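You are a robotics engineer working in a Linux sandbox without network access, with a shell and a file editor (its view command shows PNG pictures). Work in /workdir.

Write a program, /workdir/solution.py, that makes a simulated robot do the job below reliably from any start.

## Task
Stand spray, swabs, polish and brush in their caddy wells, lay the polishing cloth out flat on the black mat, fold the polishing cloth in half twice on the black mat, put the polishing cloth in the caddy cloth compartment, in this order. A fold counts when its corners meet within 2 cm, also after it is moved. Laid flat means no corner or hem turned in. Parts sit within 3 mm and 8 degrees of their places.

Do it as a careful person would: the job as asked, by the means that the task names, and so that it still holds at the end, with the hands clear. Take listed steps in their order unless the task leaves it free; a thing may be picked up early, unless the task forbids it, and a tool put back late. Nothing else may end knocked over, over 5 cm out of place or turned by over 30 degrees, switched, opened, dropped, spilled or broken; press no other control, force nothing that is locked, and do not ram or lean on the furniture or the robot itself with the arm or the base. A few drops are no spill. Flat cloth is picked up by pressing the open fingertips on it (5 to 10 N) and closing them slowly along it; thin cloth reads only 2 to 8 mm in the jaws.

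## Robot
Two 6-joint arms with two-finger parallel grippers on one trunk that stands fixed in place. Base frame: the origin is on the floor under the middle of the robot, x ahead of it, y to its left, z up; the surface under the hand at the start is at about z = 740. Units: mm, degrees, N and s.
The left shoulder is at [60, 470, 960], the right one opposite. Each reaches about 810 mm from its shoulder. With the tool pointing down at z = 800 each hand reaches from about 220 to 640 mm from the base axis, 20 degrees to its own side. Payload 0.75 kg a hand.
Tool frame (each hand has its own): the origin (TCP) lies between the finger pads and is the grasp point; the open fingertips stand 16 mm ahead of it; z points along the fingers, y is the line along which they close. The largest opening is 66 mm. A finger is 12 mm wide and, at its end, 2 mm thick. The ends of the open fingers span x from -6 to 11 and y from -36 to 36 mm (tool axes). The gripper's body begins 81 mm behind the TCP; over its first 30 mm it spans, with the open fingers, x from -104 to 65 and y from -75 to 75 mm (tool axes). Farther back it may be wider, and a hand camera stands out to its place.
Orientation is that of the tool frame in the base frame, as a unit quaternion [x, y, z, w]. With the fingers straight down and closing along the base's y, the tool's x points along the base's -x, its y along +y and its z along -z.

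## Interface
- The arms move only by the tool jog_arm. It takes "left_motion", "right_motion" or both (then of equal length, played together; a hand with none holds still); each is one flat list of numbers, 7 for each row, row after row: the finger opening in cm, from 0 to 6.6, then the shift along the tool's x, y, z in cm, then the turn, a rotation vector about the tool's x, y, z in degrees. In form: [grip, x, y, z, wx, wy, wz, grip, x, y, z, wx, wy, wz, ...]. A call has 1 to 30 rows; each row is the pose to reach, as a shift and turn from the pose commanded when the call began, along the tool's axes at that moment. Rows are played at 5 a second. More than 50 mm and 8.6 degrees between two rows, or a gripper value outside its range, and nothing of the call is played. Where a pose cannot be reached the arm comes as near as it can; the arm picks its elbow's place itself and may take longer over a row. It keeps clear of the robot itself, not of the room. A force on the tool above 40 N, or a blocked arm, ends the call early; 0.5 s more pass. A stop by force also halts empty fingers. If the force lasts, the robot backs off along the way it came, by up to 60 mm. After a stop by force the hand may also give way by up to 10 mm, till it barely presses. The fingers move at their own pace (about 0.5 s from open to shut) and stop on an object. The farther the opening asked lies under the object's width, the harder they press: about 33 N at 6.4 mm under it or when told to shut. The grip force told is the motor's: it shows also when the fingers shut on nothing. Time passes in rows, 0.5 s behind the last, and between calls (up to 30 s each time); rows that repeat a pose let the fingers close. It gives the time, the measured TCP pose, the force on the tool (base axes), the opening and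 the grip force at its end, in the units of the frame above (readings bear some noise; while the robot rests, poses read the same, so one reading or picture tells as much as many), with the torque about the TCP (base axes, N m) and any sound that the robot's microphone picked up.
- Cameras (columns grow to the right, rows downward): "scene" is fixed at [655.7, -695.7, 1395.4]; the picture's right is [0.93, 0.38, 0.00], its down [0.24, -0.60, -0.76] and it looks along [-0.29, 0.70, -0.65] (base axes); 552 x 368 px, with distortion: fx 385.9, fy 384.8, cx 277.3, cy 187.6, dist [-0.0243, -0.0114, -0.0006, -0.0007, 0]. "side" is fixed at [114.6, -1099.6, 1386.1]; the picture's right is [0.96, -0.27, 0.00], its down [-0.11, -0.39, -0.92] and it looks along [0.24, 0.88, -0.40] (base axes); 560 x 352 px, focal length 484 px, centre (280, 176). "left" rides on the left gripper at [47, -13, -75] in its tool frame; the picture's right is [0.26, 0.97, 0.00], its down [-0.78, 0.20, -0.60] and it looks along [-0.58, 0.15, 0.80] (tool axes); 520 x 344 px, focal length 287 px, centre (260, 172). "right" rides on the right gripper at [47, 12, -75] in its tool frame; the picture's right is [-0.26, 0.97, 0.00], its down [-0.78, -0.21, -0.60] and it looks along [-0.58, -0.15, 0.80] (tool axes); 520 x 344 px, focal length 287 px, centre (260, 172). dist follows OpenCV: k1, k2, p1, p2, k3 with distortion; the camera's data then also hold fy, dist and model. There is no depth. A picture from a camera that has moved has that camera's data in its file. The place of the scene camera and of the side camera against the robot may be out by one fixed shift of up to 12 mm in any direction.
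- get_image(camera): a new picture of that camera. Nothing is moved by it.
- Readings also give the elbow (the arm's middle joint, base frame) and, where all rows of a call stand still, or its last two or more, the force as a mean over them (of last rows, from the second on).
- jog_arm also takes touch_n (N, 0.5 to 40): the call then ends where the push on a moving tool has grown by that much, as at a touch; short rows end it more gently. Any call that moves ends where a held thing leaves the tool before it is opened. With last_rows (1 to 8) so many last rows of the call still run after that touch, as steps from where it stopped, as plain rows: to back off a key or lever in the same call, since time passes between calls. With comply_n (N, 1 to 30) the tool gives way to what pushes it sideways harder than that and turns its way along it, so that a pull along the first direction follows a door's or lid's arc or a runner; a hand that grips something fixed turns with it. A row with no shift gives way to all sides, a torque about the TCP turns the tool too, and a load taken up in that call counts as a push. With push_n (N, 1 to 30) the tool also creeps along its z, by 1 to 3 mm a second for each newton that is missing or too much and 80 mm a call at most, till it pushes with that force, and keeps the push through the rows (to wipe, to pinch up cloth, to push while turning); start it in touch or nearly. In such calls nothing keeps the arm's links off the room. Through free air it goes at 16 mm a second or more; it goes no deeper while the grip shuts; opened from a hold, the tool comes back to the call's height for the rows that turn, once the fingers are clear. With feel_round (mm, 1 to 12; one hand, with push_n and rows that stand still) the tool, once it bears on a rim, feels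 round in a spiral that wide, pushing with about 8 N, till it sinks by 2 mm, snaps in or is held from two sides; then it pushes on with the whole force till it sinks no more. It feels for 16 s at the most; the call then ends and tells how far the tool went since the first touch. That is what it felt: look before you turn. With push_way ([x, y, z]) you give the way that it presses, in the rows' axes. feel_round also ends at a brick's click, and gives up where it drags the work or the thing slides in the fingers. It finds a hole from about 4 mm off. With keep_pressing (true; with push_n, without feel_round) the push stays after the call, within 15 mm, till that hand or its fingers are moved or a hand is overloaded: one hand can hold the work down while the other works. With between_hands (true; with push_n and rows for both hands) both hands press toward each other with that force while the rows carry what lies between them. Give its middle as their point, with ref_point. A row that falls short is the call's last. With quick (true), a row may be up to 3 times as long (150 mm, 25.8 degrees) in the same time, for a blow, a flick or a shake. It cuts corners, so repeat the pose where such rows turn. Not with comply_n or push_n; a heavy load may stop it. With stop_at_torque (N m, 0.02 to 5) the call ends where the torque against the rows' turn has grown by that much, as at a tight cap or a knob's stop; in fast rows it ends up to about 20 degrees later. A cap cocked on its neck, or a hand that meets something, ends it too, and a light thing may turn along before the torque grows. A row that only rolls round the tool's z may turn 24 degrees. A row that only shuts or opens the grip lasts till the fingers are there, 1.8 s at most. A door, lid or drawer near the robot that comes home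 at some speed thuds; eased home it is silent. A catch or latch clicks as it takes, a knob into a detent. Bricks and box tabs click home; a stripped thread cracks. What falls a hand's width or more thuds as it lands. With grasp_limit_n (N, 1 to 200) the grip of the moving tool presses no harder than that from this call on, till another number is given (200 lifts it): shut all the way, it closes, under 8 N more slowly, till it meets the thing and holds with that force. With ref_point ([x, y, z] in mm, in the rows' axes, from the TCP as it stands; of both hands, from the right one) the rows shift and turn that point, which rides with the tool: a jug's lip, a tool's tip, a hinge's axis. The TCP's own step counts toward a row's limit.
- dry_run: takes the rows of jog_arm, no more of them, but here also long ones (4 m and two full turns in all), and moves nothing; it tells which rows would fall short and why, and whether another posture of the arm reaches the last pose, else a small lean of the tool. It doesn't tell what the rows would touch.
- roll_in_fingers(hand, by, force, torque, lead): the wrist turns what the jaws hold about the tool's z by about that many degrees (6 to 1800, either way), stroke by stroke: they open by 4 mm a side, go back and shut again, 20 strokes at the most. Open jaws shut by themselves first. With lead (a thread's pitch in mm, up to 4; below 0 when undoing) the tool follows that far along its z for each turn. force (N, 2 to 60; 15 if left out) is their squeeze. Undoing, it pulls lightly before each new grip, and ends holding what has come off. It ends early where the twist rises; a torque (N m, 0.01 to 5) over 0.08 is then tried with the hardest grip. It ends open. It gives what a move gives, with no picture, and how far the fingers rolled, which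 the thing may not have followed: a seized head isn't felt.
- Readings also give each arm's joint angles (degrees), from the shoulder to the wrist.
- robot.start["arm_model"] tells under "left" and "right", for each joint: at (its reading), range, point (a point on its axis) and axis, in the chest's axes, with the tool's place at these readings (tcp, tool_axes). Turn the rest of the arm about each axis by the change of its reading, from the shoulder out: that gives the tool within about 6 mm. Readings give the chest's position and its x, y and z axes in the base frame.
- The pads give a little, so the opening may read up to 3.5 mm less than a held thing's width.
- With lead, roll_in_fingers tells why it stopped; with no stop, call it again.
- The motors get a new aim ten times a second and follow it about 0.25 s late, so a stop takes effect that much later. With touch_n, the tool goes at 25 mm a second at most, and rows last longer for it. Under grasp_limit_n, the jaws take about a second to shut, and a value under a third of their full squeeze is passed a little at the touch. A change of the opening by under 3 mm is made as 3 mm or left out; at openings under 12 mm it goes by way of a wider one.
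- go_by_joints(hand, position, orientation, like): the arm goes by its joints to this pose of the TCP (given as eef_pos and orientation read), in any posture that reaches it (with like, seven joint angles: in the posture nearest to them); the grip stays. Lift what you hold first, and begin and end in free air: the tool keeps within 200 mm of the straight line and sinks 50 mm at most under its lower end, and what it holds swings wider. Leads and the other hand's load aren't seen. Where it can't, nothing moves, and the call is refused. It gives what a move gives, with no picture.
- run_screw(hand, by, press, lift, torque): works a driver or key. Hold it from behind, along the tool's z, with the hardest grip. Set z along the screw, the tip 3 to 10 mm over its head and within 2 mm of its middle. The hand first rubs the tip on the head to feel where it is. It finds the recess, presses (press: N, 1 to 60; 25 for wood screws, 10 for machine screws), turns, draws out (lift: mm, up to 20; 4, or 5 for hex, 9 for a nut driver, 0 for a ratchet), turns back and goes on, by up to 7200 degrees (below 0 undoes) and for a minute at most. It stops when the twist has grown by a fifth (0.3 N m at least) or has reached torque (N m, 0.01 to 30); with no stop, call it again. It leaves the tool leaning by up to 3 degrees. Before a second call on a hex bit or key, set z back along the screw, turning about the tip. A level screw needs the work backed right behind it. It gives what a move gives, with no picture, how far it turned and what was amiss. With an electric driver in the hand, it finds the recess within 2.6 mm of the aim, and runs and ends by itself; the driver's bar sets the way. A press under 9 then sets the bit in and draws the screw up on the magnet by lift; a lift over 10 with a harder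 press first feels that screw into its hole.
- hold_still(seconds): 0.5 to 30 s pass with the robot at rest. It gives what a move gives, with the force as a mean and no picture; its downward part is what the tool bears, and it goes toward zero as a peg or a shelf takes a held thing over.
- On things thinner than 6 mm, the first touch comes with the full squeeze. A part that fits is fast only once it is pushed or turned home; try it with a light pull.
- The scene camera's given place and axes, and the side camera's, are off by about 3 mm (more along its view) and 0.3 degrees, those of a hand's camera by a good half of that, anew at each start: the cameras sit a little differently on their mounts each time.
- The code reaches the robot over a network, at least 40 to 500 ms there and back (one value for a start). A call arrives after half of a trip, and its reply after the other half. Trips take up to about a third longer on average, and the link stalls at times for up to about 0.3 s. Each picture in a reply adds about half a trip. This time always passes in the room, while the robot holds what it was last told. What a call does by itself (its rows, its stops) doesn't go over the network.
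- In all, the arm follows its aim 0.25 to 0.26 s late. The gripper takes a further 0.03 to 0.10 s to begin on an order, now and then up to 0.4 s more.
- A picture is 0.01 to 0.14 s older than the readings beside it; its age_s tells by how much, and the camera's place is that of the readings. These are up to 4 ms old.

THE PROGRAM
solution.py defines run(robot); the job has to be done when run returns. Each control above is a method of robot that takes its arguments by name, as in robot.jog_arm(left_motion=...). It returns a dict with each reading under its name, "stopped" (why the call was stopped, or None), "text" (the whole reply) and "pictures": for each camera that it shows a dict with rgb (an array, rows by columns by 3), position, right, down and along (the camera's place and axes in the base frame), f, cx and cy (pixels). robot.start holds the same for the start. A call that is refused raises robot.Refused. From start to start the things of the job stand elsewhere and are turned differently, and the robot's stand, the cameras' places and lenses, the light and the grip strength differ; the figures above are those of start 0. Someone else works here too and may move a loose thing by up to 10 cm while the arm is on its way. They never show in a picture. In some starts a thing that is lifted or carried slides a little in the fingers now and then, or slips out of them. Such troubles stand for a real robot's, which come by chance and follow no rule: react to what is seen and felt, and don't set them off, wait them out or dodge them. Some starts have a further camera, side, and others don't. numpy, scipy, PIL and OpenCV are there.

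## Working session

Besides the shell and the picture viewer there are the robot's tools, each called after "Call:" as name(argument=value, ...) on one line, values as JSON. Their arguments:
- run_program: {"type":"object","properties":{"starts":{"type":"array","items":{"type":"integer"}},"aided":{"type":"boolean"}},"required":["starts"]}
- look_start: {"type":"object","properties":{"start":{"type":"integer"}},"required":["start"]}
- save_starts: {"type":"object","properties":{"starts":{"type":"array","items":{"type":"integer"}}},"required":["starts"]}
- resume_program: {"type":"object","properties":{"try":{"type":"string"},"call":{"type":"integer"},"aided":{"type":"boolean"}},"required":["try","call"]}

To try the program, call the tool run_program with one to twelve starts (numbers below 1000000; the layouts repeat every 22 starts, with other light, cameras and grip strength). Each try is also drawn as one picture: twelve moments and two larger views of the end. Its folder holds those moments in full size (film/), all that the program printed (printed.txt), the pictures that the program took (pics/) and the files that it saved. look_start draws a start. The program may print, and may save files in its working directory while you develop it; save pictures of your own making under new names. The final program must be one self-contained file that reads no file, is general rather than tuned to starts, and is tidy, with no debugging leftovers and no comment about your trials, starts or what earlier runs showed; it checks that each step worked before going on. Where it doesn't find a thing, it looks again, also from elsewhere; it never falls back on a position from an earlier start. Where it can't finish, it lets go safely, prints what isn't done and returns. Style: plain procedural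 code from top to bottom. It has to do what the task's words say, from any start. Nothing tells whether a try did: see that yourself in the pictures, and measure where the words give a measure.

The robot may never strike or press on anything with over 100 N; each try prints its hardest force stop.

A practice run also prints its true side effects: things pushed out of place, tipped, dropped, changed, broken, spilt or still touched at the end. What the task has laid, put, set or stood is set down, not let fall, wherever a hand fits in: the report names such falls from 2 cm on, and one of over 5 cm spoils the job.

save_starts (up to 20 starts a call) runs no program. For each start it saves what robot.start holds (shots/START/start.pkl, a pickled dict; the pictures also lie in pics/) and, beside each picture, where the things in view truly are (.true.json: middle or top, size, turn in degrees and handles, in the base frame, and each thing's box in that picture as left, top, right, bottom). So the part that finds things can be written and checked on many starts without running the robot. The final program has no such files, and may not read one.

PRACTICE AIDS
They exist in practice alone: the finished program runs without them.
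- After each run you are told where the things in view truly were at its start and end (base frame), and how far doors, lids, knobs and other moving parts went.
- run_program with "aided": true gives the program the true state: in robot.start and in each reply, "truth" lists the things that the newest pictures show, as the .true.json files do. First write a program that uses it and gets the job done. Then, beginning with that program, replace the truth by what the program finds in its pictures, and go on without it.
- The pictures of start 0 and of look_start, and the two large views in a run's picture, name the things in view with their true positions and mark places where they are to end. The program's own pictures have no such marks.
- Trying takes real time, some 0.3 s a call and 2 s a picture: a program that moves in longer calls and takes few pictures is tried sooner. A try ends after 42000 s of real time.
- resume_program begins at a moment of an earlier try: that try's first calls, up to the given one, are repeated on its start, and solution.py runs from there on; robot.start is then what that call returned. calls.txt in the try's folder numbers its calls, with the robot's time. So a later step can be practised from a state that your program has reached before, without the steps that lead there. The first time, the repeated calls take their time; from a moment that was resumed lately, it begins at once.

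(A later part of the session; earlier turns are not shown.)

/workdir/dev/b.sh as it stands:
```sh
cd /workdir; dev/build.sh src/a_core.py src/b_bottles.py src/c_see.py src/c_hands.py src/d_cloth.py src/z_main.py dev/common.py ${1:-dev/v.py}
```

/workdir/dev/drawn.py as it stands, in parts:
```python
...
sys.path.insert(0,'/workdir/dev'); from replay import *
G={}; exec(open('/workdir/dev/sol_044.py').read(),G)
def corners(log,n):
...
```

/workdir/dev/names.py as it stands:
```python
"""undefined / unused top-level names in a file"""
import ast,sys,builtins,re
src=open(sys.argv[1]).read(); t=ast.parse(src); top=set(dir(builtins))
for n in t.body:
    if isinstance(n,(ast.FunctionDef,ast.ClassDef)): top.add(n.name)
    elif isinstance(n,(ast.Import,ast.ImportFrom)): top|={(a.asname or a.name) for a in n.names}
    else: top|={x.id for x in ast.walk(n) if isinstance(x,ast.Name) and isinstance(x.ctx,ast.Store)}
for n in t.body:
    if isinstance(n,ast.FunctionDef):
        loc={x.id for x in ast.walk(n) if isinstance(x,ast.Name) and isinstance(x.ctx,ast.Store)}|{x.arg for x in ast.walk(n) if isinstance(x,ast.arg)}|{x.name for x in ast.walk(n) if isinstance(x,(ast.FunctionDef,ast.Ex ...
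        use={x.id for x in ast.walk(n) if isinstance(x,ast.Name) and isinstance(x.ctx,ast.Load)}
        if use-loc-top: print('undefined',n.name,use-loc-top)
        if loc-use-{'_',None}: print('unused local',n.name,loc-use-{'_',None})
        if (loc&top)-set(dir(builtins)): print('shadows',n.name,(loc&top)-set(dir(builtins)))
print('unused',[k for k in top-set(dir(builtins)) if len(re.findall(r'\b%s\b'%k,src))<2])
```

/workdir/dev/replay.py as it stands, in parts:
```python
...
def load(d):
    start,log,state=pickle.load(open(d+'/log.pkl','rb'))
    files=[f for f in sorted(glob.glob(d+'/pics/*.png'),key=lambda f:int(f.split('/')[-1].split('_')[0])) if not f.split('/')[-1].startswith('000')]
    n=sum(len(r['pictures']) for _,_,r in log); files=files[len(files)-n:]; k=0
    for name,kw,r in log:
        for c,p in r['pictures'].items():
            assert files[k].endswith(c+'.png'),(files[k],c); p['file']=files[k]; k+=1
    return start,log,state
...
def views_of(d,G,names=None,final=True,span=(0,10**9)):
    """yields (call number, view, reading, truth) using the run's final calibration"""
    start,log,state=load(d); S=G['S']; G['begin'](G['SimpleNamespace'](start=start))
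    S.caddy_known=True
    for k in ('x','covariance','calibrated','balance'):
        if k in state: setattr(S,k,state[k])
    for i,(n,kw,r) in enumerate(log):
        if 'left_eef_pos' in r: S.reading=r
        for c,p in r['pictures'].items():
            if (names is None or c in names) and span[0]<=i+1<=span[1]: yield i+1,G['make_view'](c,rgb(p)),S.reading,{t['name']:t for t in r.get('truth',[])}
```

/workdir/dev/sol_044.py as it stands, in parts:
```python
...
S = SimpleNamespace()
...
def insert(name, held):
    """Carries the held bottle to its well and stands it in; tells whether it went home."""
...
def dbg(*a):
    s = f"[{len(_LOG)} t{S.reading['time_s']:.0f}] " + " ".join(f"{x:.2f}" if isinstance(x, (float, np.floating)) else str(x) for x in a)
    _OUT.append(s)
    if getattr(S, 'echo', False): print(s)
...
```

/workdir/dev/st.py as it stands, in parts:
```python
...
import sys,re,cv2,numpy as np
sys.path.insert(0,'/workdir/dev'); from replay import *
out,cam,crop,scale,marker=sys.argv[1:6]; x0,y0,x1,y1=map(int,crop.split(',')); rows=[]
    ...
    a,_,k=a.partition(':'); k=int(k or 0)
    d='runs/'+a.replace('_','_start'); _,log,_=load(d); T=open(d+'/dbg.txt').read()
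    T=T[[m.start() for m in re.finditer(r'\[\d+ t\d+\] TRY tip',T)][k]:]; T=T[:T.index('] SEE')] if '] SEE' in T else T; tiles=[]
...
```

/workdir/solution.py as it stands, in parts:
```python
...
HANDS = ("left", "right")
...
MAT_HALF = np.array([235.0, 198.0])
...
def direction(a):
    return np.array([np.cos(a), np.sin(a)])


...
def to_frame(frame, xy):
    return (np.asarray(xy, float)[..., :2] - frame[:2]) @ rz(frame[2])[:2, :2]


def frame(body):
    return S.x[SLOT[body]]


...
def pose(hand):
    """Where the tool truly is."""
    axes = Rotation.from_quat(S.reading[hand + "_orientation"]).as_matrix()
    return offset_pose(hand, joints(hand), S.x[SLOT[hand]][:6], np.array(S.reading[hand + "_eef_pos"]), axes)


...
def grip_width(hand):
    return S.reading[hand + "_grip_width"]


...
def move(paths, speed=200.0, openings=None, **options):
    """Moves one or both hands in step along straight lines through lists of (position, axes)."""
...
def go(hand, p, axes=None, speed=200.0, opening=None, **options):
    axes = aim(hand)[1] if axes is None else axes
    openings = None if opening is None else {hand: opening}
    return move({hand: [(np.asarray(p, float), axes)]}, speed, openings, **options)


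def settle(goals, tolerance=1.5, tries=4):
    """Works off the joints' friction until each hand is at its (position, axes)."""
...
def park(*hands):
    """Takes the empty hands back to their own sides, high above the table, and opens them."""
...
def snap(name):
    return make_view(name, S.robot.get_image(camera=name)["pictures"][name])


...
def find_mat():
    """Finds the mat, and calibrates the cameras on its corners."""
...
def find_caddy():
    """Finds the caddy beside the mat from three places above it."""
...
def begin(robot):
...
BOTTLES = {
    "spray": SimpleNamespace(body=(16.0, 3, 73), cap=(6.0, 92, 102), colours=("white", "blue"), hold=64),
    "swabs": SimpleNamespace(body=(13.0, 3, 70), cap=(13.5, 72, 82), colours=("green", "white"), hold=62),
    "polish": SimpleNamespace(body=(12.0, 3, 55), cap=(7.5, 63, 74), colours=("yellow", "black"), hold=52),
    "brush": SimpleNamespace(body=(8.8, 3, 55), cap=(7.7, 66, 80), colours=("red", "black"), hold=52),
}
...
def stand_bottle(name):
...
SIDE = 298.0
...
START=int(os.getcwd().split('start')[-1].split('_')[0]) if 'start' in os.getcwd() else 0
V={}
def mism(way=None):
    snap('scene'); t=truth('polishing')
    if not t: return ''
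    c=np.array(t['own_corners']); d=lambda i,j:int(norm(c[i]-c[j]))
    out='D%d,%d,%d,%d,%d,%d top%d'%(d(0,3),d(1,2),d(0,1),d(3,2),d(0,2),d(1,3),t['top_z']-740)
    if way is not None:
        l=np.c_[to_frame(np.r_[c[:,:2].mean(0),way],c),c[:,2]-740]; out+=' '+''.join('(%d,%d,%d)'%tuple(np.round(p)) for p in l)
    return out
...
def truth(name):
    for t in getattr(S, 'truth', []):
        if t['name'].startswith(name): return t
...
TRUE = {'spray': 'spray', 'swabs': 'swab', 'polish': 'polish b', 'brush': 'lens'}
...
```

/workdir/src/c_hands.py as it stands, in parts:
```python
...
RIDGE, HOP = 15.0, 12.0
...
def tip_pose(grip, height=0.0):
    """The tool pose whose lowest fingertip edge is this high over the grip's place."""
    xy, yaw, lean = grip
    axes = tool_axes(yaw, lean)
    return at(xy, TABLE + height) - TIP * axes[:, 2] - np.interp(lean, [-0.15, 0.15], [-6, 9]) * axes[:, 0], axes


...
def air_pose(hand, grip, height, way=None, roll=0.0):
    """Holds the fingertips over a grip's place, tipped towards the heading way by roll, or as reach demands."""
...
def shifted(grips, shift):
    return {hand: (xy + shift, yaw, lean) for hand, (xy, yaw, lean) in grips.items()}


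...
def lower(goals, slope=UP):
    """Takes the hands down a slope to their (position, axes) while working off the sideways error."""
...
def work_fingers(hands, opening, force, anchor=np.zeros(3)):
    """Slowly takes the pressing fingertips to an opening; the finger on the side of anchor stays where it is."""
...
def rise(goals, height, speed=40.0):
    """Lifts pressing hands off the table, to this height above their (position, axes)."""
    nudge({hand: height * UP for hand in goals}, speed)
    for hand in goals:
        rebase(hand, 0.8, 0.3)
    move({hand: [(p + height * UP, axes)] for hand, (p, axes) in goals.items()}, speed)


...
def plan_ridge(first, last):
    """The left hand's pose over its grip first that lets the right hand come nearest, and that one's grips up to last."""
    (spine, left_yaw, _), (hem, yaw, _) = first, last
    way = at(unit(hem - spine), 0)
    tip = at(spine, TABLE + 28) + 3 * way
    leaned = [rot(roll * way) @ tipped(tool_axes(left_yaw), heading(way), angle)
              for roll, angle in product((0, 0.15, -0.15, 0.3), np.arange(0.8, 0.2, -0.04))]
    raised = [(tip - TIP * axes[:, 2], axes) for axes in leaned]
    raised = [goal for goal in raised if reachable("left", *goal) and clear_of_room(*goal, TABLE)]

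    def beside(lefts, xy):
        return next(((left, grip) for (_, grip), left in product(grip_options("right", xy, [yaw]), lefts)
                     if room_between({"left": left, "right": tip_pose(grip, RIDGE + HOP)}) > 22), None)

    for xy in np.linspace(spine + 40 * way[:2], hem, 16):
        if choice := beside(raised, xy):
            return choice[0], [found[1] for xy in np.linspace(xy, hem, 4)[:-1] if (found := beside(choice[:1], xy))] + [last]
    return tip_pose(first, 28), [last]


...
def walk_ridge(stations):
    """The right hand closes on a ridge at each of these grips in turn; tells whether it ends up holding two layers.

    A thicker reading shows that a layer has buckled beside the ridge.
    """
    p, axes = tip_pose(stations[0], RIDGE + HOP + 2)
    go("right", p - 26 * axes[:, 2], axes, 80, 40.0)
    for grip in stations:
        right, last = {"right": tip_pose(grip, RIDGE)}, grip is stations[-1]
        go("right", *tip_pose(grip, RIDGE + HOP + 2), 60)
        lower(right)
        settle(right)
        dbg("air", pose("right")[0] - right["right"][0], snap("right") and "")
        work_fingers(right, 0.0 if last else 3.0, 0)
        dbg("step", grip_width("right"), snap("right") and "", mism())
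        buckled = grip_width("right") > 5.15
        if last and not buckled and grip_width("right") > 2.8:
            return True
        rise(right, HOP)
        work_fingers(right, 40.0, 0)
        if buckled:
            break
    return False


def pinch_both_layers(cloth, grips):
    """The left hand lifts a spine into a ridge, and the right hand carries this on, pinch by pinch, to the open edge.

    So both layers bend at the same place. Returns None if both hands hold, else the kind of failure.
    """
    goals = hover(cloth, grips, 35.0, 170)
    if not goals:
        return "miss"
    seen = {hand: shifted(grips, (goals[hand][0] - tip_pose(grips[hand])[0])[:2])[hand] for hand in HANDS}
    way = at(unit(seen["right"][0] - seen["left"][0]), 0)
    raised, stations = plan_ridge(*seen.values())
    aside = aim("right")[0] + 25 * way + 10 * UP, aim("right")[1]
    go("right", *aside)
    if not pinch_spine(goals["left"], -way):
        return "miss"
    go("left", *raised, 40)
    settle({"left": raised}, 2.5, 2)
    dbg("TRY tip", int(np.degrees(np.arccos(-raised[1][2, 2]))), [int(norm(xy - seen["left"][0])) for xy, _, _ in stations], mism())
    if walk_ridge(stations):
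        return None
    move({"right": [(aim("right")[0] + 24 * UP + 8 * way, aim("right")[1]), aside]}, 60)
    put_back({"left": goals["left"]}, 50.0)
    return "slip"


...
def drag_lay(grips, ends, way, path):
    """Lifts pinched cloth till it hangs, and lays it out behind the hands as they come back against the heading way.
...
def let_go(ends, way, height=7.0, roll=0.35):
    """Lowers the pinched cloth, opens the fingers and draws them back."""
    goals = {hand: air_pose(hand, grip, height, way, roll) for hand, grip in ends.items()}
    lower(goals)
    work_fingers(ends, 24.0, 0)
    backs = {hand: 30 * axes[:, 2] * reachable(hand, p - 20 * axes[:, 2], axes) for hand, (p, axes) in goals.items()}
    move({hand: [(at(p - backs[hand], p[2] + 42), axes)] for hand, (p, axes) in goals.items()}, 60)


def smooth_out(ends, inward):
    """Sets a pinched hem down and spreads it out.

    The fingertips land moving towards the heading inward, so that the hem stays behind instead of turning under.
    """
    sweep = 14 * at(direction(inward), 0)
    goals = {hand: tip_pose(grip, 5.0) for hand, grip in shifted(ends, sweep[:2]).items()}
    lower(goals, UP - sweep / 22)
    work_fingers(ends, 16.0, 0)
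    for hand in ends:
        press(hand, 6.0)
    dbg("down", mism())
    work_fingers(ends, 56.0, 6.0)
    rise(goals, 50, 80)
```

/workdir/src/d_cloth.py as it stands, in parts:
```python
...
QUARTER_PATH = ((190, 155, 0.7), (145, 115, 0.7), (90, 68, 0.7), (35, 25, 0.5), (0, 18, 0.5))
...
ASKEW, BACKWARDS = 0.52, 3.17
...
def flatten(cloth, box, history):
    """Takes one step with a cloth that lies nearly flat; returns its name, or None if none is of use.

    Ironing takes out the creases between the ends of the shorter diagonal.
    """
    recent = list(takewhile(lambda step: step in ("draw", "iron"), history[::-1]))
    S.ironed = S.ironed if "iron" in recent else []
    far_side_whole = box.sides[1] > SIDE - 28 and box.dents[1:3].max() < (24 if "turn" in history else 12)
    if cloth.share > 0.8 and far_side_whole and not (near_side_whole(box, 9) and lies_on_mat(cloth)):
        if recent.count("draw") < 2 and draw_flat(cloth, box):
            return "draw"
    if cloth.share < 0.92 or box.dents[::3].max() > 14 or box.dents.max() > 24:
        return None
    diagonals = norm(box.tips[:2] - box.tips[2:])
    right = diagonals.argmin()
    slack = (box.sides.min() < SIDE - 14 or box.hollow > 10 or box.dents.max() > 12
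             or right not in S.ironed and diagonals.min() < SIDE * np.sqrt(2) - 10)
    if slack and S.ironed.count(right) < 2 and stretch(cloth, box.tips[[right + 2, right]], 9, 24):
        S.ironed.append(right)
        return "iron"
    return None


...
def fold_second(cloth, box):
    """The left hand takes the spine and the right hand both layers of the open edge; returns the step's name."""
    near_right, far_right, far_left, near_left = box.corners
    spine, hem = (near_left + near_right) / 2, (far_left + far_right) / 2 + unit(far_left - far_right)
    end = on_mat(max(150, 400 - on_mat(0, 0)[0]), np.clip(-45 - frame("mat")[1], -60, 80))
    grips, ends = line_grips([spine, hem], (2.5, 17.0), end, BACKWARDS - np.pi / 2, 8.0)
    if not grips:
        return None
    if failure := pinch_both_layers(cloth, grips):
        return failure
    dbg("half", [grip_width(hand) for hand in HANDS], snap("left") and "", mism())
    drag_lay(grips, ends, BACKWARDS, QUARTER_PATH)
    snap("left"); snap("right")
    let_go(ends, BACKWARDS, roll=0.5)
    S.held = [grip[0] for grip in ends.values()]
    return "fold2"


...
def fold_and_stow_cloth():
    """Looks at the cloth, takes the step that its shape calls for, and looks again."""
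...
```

View /workdir/view/a.png

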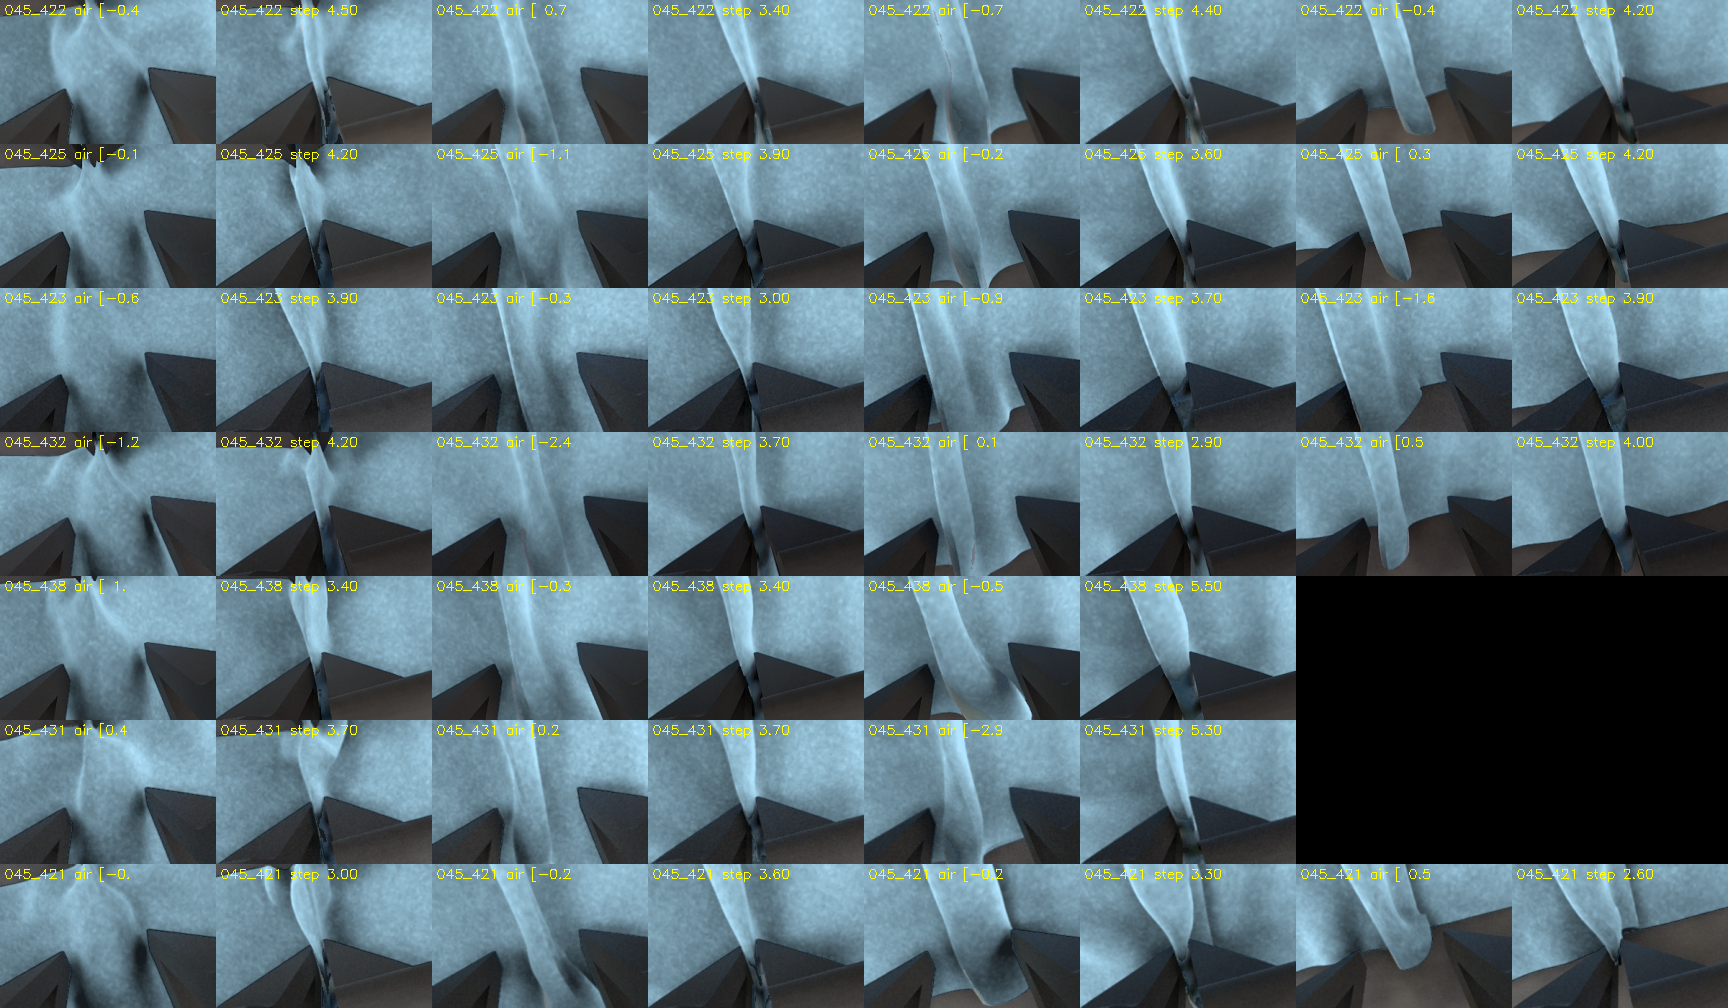

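```bash
cd /workdir && cat > dev/rolls.py <<'EOF'
"""rolls.py rundirs: true roll/lean of the hands at hang and lay of fold 2"""
import sys,re,numpy as np
sys.path.insert(0,'/workdir/dev'); from replay import *
G={}; exec(open('/workdir/dev/sol_044.py').read(),G); S=G['S']
for d in sorted(sys.argv[1:]):
    T=open(d+'/dbg.txt').read()
    if '] half' not in T: continue
    _,log,st=load(d); S.x=st['x']; T=T[T.index('] half'):]; out=d[-3:]+' mat%s'%np.round(G['frame']('mat')*[1,1,57.3])
    for m in list(re.finditer(r"\[(\d+) t\d+\] (hang|lay)",T))[:2]:
        S.reading=[r for n,_,r in log[:int(m[1])] if 'left_eef_pos' in r][-1]
        for h in ('left','right'):
            p,a=G['pose'](h); t=p+16*a[:,2]; out+=' | %s %s (%d,%d,%d) roll %.2f lean %.2f'%(m[2],h[0],t[0],t[1],t[2]-740,np.arctan2(-a[0,2],-a[2,2]),np.arcsin(a[1,2]))
    print(out)
EOF
python dev/rolls.py runs/045_*; cat dev/replay.py | head -40; cat dev/t_mock.py
```

```text
421 mat[504. -31.   4.] | hang l (245,6,167) roll 0.67 lean -0.45 | hang r (249,-126,160) roll 0.67 lean -0.02 | lay l (437,9,21) roll 0.40 lean -0.44 | lay r (441,-120,17) roll 0.40 lean -0.01
422 mat[485. -11.   7.] | hang l (230,2,167) roll 0.67 lean -0.44 | hang r (232,-127,160) roll 0.67 lean -0.01 | lay l (422,6,21) roll 0.44 lean -0.43 | lay r (426,-121,18) roll 0.48 lean -0.01
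423 mat[418. -41.  -1.] | hang l (202,8,166) roll 0.67 lean -0.44 | hang r (206,-119,159) roll 0.67 lean -0.01 | lay l (396,14,20) roll 0.47 lean -0.44 | lay r (400,-111,15) roll 0.49 lean -0.01
424 mat[ 498. -104.   -4.] | hang l (244,14,168) roll 0.67 lean -0.52 | hang r (247,-115,160) roll 0.66 lean -0.02 | lay l (435,16,22) roll 0.47 lean -0.51 | lay r (439,-109,18) roll 0.37 lean -0.00
425 mat[492. -74.  -2.] | hang l (234,14,167) roll 0.67 lean -0.44 | hang r (238,-118,160) roll 0.67 lean -0.02 | lay l (427,16,22) roll 0.47 lean -0.44 | lay r (430,-112,19) roll 0.44 lean -0.01
427 mat[ 469. -108.   -3.] | hang l (214,14,166) roll 0.67 lean -0.51 | hang r (215,-115,159) roll 0.67 lean -0.02 | lay l (405,18,22) roll 0.48 lean -0.51 | lay r (409,-109,17) roll 0.49 lean -0.01
428 mat[ 437. -104.   -5.] | hang l (211,13,167) roll 0.66 lean -0.44 | hang r (213,-117,159) roll 0.67 lean -0.01 | lay l (403,16,21) roll 0.48 lean -0.44 | lay r (406,-111,19) roll 0.49 lean -0.01
431 mat[485. -80.  -0.] | hang l (227,12,167) roll 0.67 lean -0.44 | hang r (230,-121,160) roll 0.66 lean -0.02 | lay l (418,14,22) roll 0.48 lean -0.44 | lay r (422,-115,16) roll 0.48 lean -0.01
432 mat[ 489. -110.   -3.] | hang l (235,14,166) roll 0.67 lean -0.44 | hang r (237,-116,160) roll 0.67 lean -0.02 | lay l (426,17,21) roll 0.48 lean -0.44 | lay r (430,-110,18) roll 0.45 lean -0.01
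437 mat[458. -94.  -6.] | hang l (209,15,169) roll 0.67 lean -0.52 | hang r (211,-112,160) roll 0.67 lean -0.02 | lay l (400,19,22) roll 0.48 lean -0.51 | lay r (404,-107,18) roll 0.48 lean -0.01
439 mat[482. -95.  -5.] | hang l (228,15,167) roll 0.67 lean -0.51 | hang r (232,-113,158) roll 0.66 lean -0.02 | lay l (421,19,23) roll 0.48 lean -0.51 | lay r (423,-106,16) roll 0.45 lean -0.01
"""exec-able helpers: load a run's log and replay a program against it"""
import pickle,glob,cv2,numpy as np,sys
class EndOfLog(BaseException): pass
def load(d):
    start,log,state=pickle.load(open(d+'/log.pkl','rb'))
    files=[f for f in sorted(glob.glob(d+'/pics/*.png'),key=lambda f:int(f.split('/')[-1].split('_')[0])) if not f.split('/')[-1].startswith('000')]
    n=sum(len(r['pictures']) for _,_,r in log); files=files[len(files)-n:]; k=0
    for name,kw,r in log:
        for c,p in r['pictures'].items():
            assert files[k].endswith(c+'.png'),(files[k],c); p['file']=files[k]; k+=1
    return start,log,state
def rgb(p):
    if 'rgb' not in p: p=dict(p,rgb=cv2.imread(p['file'])[...,::-1].copy())
    return p
class Replay:
    class Refused(Exception): pass
    def __init__(s,d,stop=None): s.start,s.log,s.state=load(d); s.i=0; s.stop=stop or len(s.log)
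    def __getattr__(s,name):
        def call(**kw):
            if s.i>=s.stop: raise EndOfLog
            n,k,r=s.log[s.i]
            if n!=name or k.get('camera')!=kw.get('camera'): print('diverged at',s.i,n,name); raise EndOfLog
            s.i+=1; return dict(r,pictures={c:rgb(p) for c,p in r['pictures'].items()})
        return call
def views_of(d,G,names=None,final=True,span=(0,10**9)):
    """yields (call number, view, reading, truth) using the run's final calibration"""
    start,log,state=load(d); S=G['S']; G['begin'](G['SimpleNamespace'](start=start))
    S.caddy_known=True
    for k in ('x','covariance','calibrated','balance'):
        if k in state: setattr(S,k,state[k])
    for i,(n,kw,r) in enumerate(log):
        if 'left_eef_pos' in r: S.reading=r
        for c,p in r['pictures'].items():
            if (names is None or c in names) and span[0]<=i+1<=span[1]: yield i+1,G['make_view'](c,rgb(p)),S.reading,{t['name']:t for t in r.get('truth',[])}
"""offline check of the cloth stage: perfect arms, drawn pictures, scripted cloth"""
exec(open('dev/mock.py').read())
import cv2,time,traceback
OUT={}
for s,n,lo,edge,*_ in pickle.load(open('view/corners.pkl','rb')): OUT.setdefault(int(s),[]).append(edge)
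CAM={'left':([47,-13,-75],[0.26,0.97,0],[-0.78,0.2,-0.6],[-0.58,0.15,0.8]),'right':([47,12,-75],[-0.26,0.97,0],[-0.78,-0.21,-0.6],[-0.58,-0.15,0.8])}
for st in [int(a) for a in sys.argv[1:]] or [0,2,3,9,11,17,20]:
    os.getcwd=lambda:f'start{st}'
    G={}; exec(compile(open('/workdir/solution.py').read(),'sol','exec'),G); m,T=setup(G,st); S=G['S']; print('==',st); t0=time.time()
    W={'poly':OUT.get(st,OUT[0])[0]}
    def fm(): t=T['black mat']; S.x[30:33]=[*t['top'][:2],np.radians(t['yaw']+90)]; S.x[33:36]=[*G['from_frame'](S.x[30:33],(0,345)),S.x[32]]
    def get_image(camera):
        pic=dict(m.start['pictures'][camera])
        if camera in CAM:
            p,a=m.P[camera]; pic.update(position=p+a@CAM[camera][0],**{k:a@v for k,v in zip(('right','down','along'),CAM[camera][1:])})
        v=G['make_view'](camera,pic); im=np.full(pic['rgb'].shape,70,np.uint8); poly=W['poly']
        poly=np.concatenate([np.linspace(a,b,8) for a,b in zip(poly,np.roll(poly,-1,0))])
        cv2.fillPoly(im,[np.int32(G['project'](v,G['at'](poly,742)).clip(-5000,5000)*16)],(110,180,240),shift=4); pic['rgb']=im
        return {'pictures':{camera:pic}}
    m.get_image=get_image
    def rect(xy,yaw,d,w): return G['from_frame'](np.r_[xy,yaw],[(0,-w/2),(d,-w/2),(d,w/2),(0,w/2)])
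    def hook(name,after):
        f=G[name]
        def g(*a,**k):
            r=f(*a,**k); after(r,*a); return r
        G[name]=g
    def laid(r,grips,ends,way,path,*a):
        mid=np.mean([e[0] for e in ends.values()],0); L=path[0][0]
        print('   laid',L,*[np.r_[g[0],np.degrees(g[1:])].astype(int).tolist() for g in grips.values()])
        W['poly']=rect(mid-6*G['direction'](way),way,*(((286,149) if np.linalg.norm(ends['left'][0]-ends['right'][0])<200 else (272,296) if len(G['_OUT'])%2 else (286,296)) if L>300 else (149,149) if len(ends)==1 or np.linalg.norm(ends['left'][0]-ends['right'][0])<200 else (149,297)))
    hook('drag_lay',laid)
    hook('stow',lambda r,*a:(print('   stow',r,[o for o in G['_OUT'] if 'route' in o][-1][8:]),W.update(poly=rect(G['from_frame'](S.x[33:36],(-75,-40)),S.x[35],150,150))))
    hook('pull',lambda r,*a:r and (print('   pull'),W.update(poly=OUT.get(st,OUT[0])[1])))
    def shape(p): return G['from_frame'](np.r_[G['on_mat'](50,G['best_y']()),S.x[32]],p)
    sq=[(0,-148),(297,-148),(297,148)]
    hook('draw_flat',lambda r,*a:r and (print('   draw',end=''),W.update(poly=shape(sq+[(7,141)]))))
    hook('stretch',lambda r,c,p,i,d:(print('   stretch',r,end=''),i==9 and W.update(poly=shape(sq+[(0,148)]))))
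    hook('uncurl',lambda r,*a:print('   uncurl',r))
    hook('straighten',lambda r,*a:(print('   straighten',r),W.update(poly=W['half'])))
    hook('fold_second',lambda r,*a:r=='slip' and W.update(half=W['poly'],poly=W['poly']+0.1*(W['poly'][::-1]-W['poly'])))
    G.update(calibrate=lambda v:v,find_mat=fm,tcloth=lambda:0,truth=lambda n:None,mism=lambda *a:'',local=lambda *a:'',find_caddy=lambda:0,stand_bottle=lambda n:0,checkpoint=lambda *a,**k:0)
    m.r['text']=''
    try: G['_run'](m)
    except Exception as e: print('  EXC',repr(e),[f.lineno for f in traceback.extract_tb(e.__traceback__)])
    print('   t',int(m.r['time_s']),'calls',m.n,'cpu',int(time.time()-t0)); open('view/mock.txt','w').write('\n'.join(G['_OUT']))
if os.environ.get('SHOW'):
    W['poly']=rect(G['on_mat'](25,15),S.x[32],297,297); cl=G['see_cloth'](); print(cl.share,len(cl.unseen),len(cl.views))
    cv2.imwrite('view/a.png',np.hstack([(v.rgb*(0.5+0.5*v.free[...,None]))[::2,::2,::-1] for v in cl.views[:4]]))
```

```bash
cd /workdir && for f in a_core b_bottles c_see c_hands d_cloth z_main; do cp src/$f.py dev/bak_${f}_045.py; done && python3 - <<'EOF'
import re
p='src/c_hands.py'; s=open(p).read()
a=s.index('    p, axes = tip_pose(stations[0], RIDGE + HOP + 2)'); b=s.index('def pinch_both_layers')
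s=s[:a]+'''    p, axes = tip_pose(stations[0], RIDGE + HOP + 2)
    go("right", p - 26 * axes[:, 2], axes, 80, 40.0)
    for index, grip in enumerate(stations):
        height, lift = V["h"][index], V["lifts"][index]
        right, last = {"right": tip_pose(grip, height)}, grip is stations[-1]
        go("right", *tip_pose(grip, height + (V["hop"] if index else HOP + 2)), 60 if V["hop"] > 8 or not index else 35)
        lower(right)
        settle(right)
        dbg("air", pose("right")[0] - right["right"][0], snap("right") and "", mism())
        work_fingers(right, 3.0, 0)
        dbg("step", grip_width("right"), snap("right") and "", mism())
        if last:
            work_fingers(right, 14.0, 0)
            work_fingers(right, 0.0, 0)
            dbg("step", grip_width("right"), snap("right") and "", mism())
            if 2.7 < grip_width("right") < 7:
                return True
        if lift:
            rise(right, lift)
        work_fingers(right, V["open"], 0)
        if V["hop"] > lift + 4:
            rise(right, V["hop"])
    return False


'''+s[b:]
s=s.replace('np.linspace(xy, hem, 4)[:-1]','np.linspace(xy, hem, len(V["h"]))[:-1]')
a=s.index('    backs = {hand: 30'); b=s.index('def smooth_out')
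s=s[:a]+'''    backs = shifted(ends, -30 * np.tan(roll) * direction(way))
    move({hand: [air_pose(hand, grip, height + 42, way, roll)] for hand, grip in backs.items()}, 60)


'''+s[b:]
s=s.replace('''    goals = {hand: air_pose(hand, grip, height, way, roll) for hand, grip in ends.items()}
    lower(goals)
    work_fingers(ends, 24.0, 0)''','''    lower({hand: air_pose(hand, grip, height, way, roll) for hand, grip in ends.items()})
    work_fingers(ends, 24.0, 0)''')
open(p,'w').write(s)
p='src/d_cloth.py'; s=open(p).read()
s=s.replace('''    drag_lay(grips, ends, BACKWARDS, QUARTER_PATH)
    snap("left"); snap("right")
    let_go(ends, BACKWARDS, roll=0.5)''','''    ends["right"] = (*ends["right"][:2], V["rlean"])
    r = V["roll"]
    drag_lay(grips, ends, BACKWARDS, ((195, 158, 0.7), (195, 140, 0.7), (160, 126, 0.7), (130, 106, 0.7), (85, 66, max(r, 0.7)), (35, 25, r), (0, 18, r)))
    snap("left"); snap("right")
    let_go(ends, BACKWARDS, 7 + 8 * (r - 0.5), roll=r)''')
s=s.replace('''or right not in S.ironed and diagonals.min() < SIDE * np.sqrt(2) - 10)''','''or right not in S.ironed and diagonals.min() < SIDE * np.sqrt(2) - (18 if S.ironed and "turn" not in history else 10))''')
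open(p,'w').write(s)
EOF
cat > dev/v.py <<'EOF'
STARTS=[794,795,796,798,801,803,805,806,816,825,817,820]
def variant(k):
    V.update(steps=16)
    V.update([dict(h=[15,14,13,12],lifts=[12,0,0,0],open=36.,hop=14),
              dict(h=[15,15,15,15],lifts=[12,6,0,0],open=23.,hop=4),
              dict(h=[15,15,14,13,13,13],lifts=[12,0,0,0,0,0],open=14.,hop=0)][k%3])
    V.update([dict(roll=0.5,rlean=0.0),dict(roll=0.8,rlean=-0.38)][k//3%2])
    dbg('variant',V)
def stop_here(history,cloth,box):
    return len(_LOG)>480 or history[-1:] in (['slip'],['stow'])
def run(robot):
    begin(robot); variant(STARTS.index(START))
    park(*HANDS); find_mat(); find_caddy(); snap('scene')
    near={n:truth(TRUE[n]) and (np.abs(to_frame(frame('mat'),truth(TRUE[n])['centre']))<MAT_HALF+45).all() for n in BOTTLES}
    for n in BOTTLES:
        if near[n]: stand_bottle(n)
    fold_and_stow_cloth()
EOF
sh dev/b.sh; timeout 500 python dev/t_mock.py 794 798 801 803 2>&1 | cut -c1-200 | head -60; python3 dev/names.py solution.py | head
```

```text
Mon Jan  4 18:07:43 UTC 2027
== 794
   pull
   laid 360 [309, 29, -66, 0] [456, -205, 133, 0]
   draw   stretch True   laid 205 [495, 30, -96, 20] [465, -253, 83, 0]
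   laid 195 [351, -80, -35, 24] [457, -156, -35, 0]
   stow True  route [ -87.1 -215.8  -60.   -40.    63.    29. ] [ 7.7 28.9  0.4]
   t 377 calls 246 cpu 4
== 798
   pull
   laid 360 [309, 30, -65, 0] [456, -206, 132, 0]
   draw   stretch True   laid 205 [492, 53, -93, 12] [472, -231, 86, 0]
   laid 195 [352, -62, -33, 24] [461, -134, -33, 0]
   stow True  route [ -85.1 -238.2  -60.   -40.    63.    29. ] [ 5.6 30.9  1.2]
   t 380 calls 247 cpu 4
== 801
   pull
   laid 360 [308, 30, -64, 0] [456, -205, 132, 0]
   draw   stretch True   laid 205 [465, 53, -93, 0] [450, -231, 86, 0]
   laid 195 [342, -66, -32, 24] [452, -135, -32, 0]
   stow True  route [ -83.4 -238.1  -60.   -40.    63.    29. ] [ 4.4 30.9  1.2]
   t 372 calls 239 cpu 4
== 803
   pull
   laid 360 [308, 30, -65, 0] [456, -206, 132, 0]
   draw   stretch True   laid 205 [461, 68, -92, 0] [447, -216, 87, 0]
   laid 195 [339, -51, -32, 24] [449, -121, -32, 0]
   stow True  route [ -83.8 -253.1  -60.   -40.    63.    29. ] [ 4.6 32.2  1.7]
   t 375 calls 243 cpu 5
shadows from_frame {'frame'}
shadows to_frame {'frame'}
shadows forward {'lower'}
shadows inverse {'lower'}
shadows finger_free {'outline'}
shadows project {'local'}
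shadows strongest_step {'rise'}
shadows fit_box {'local'}
unused local stop_here {'a'}
unused local stop_here {'cloth', 'box'}
```

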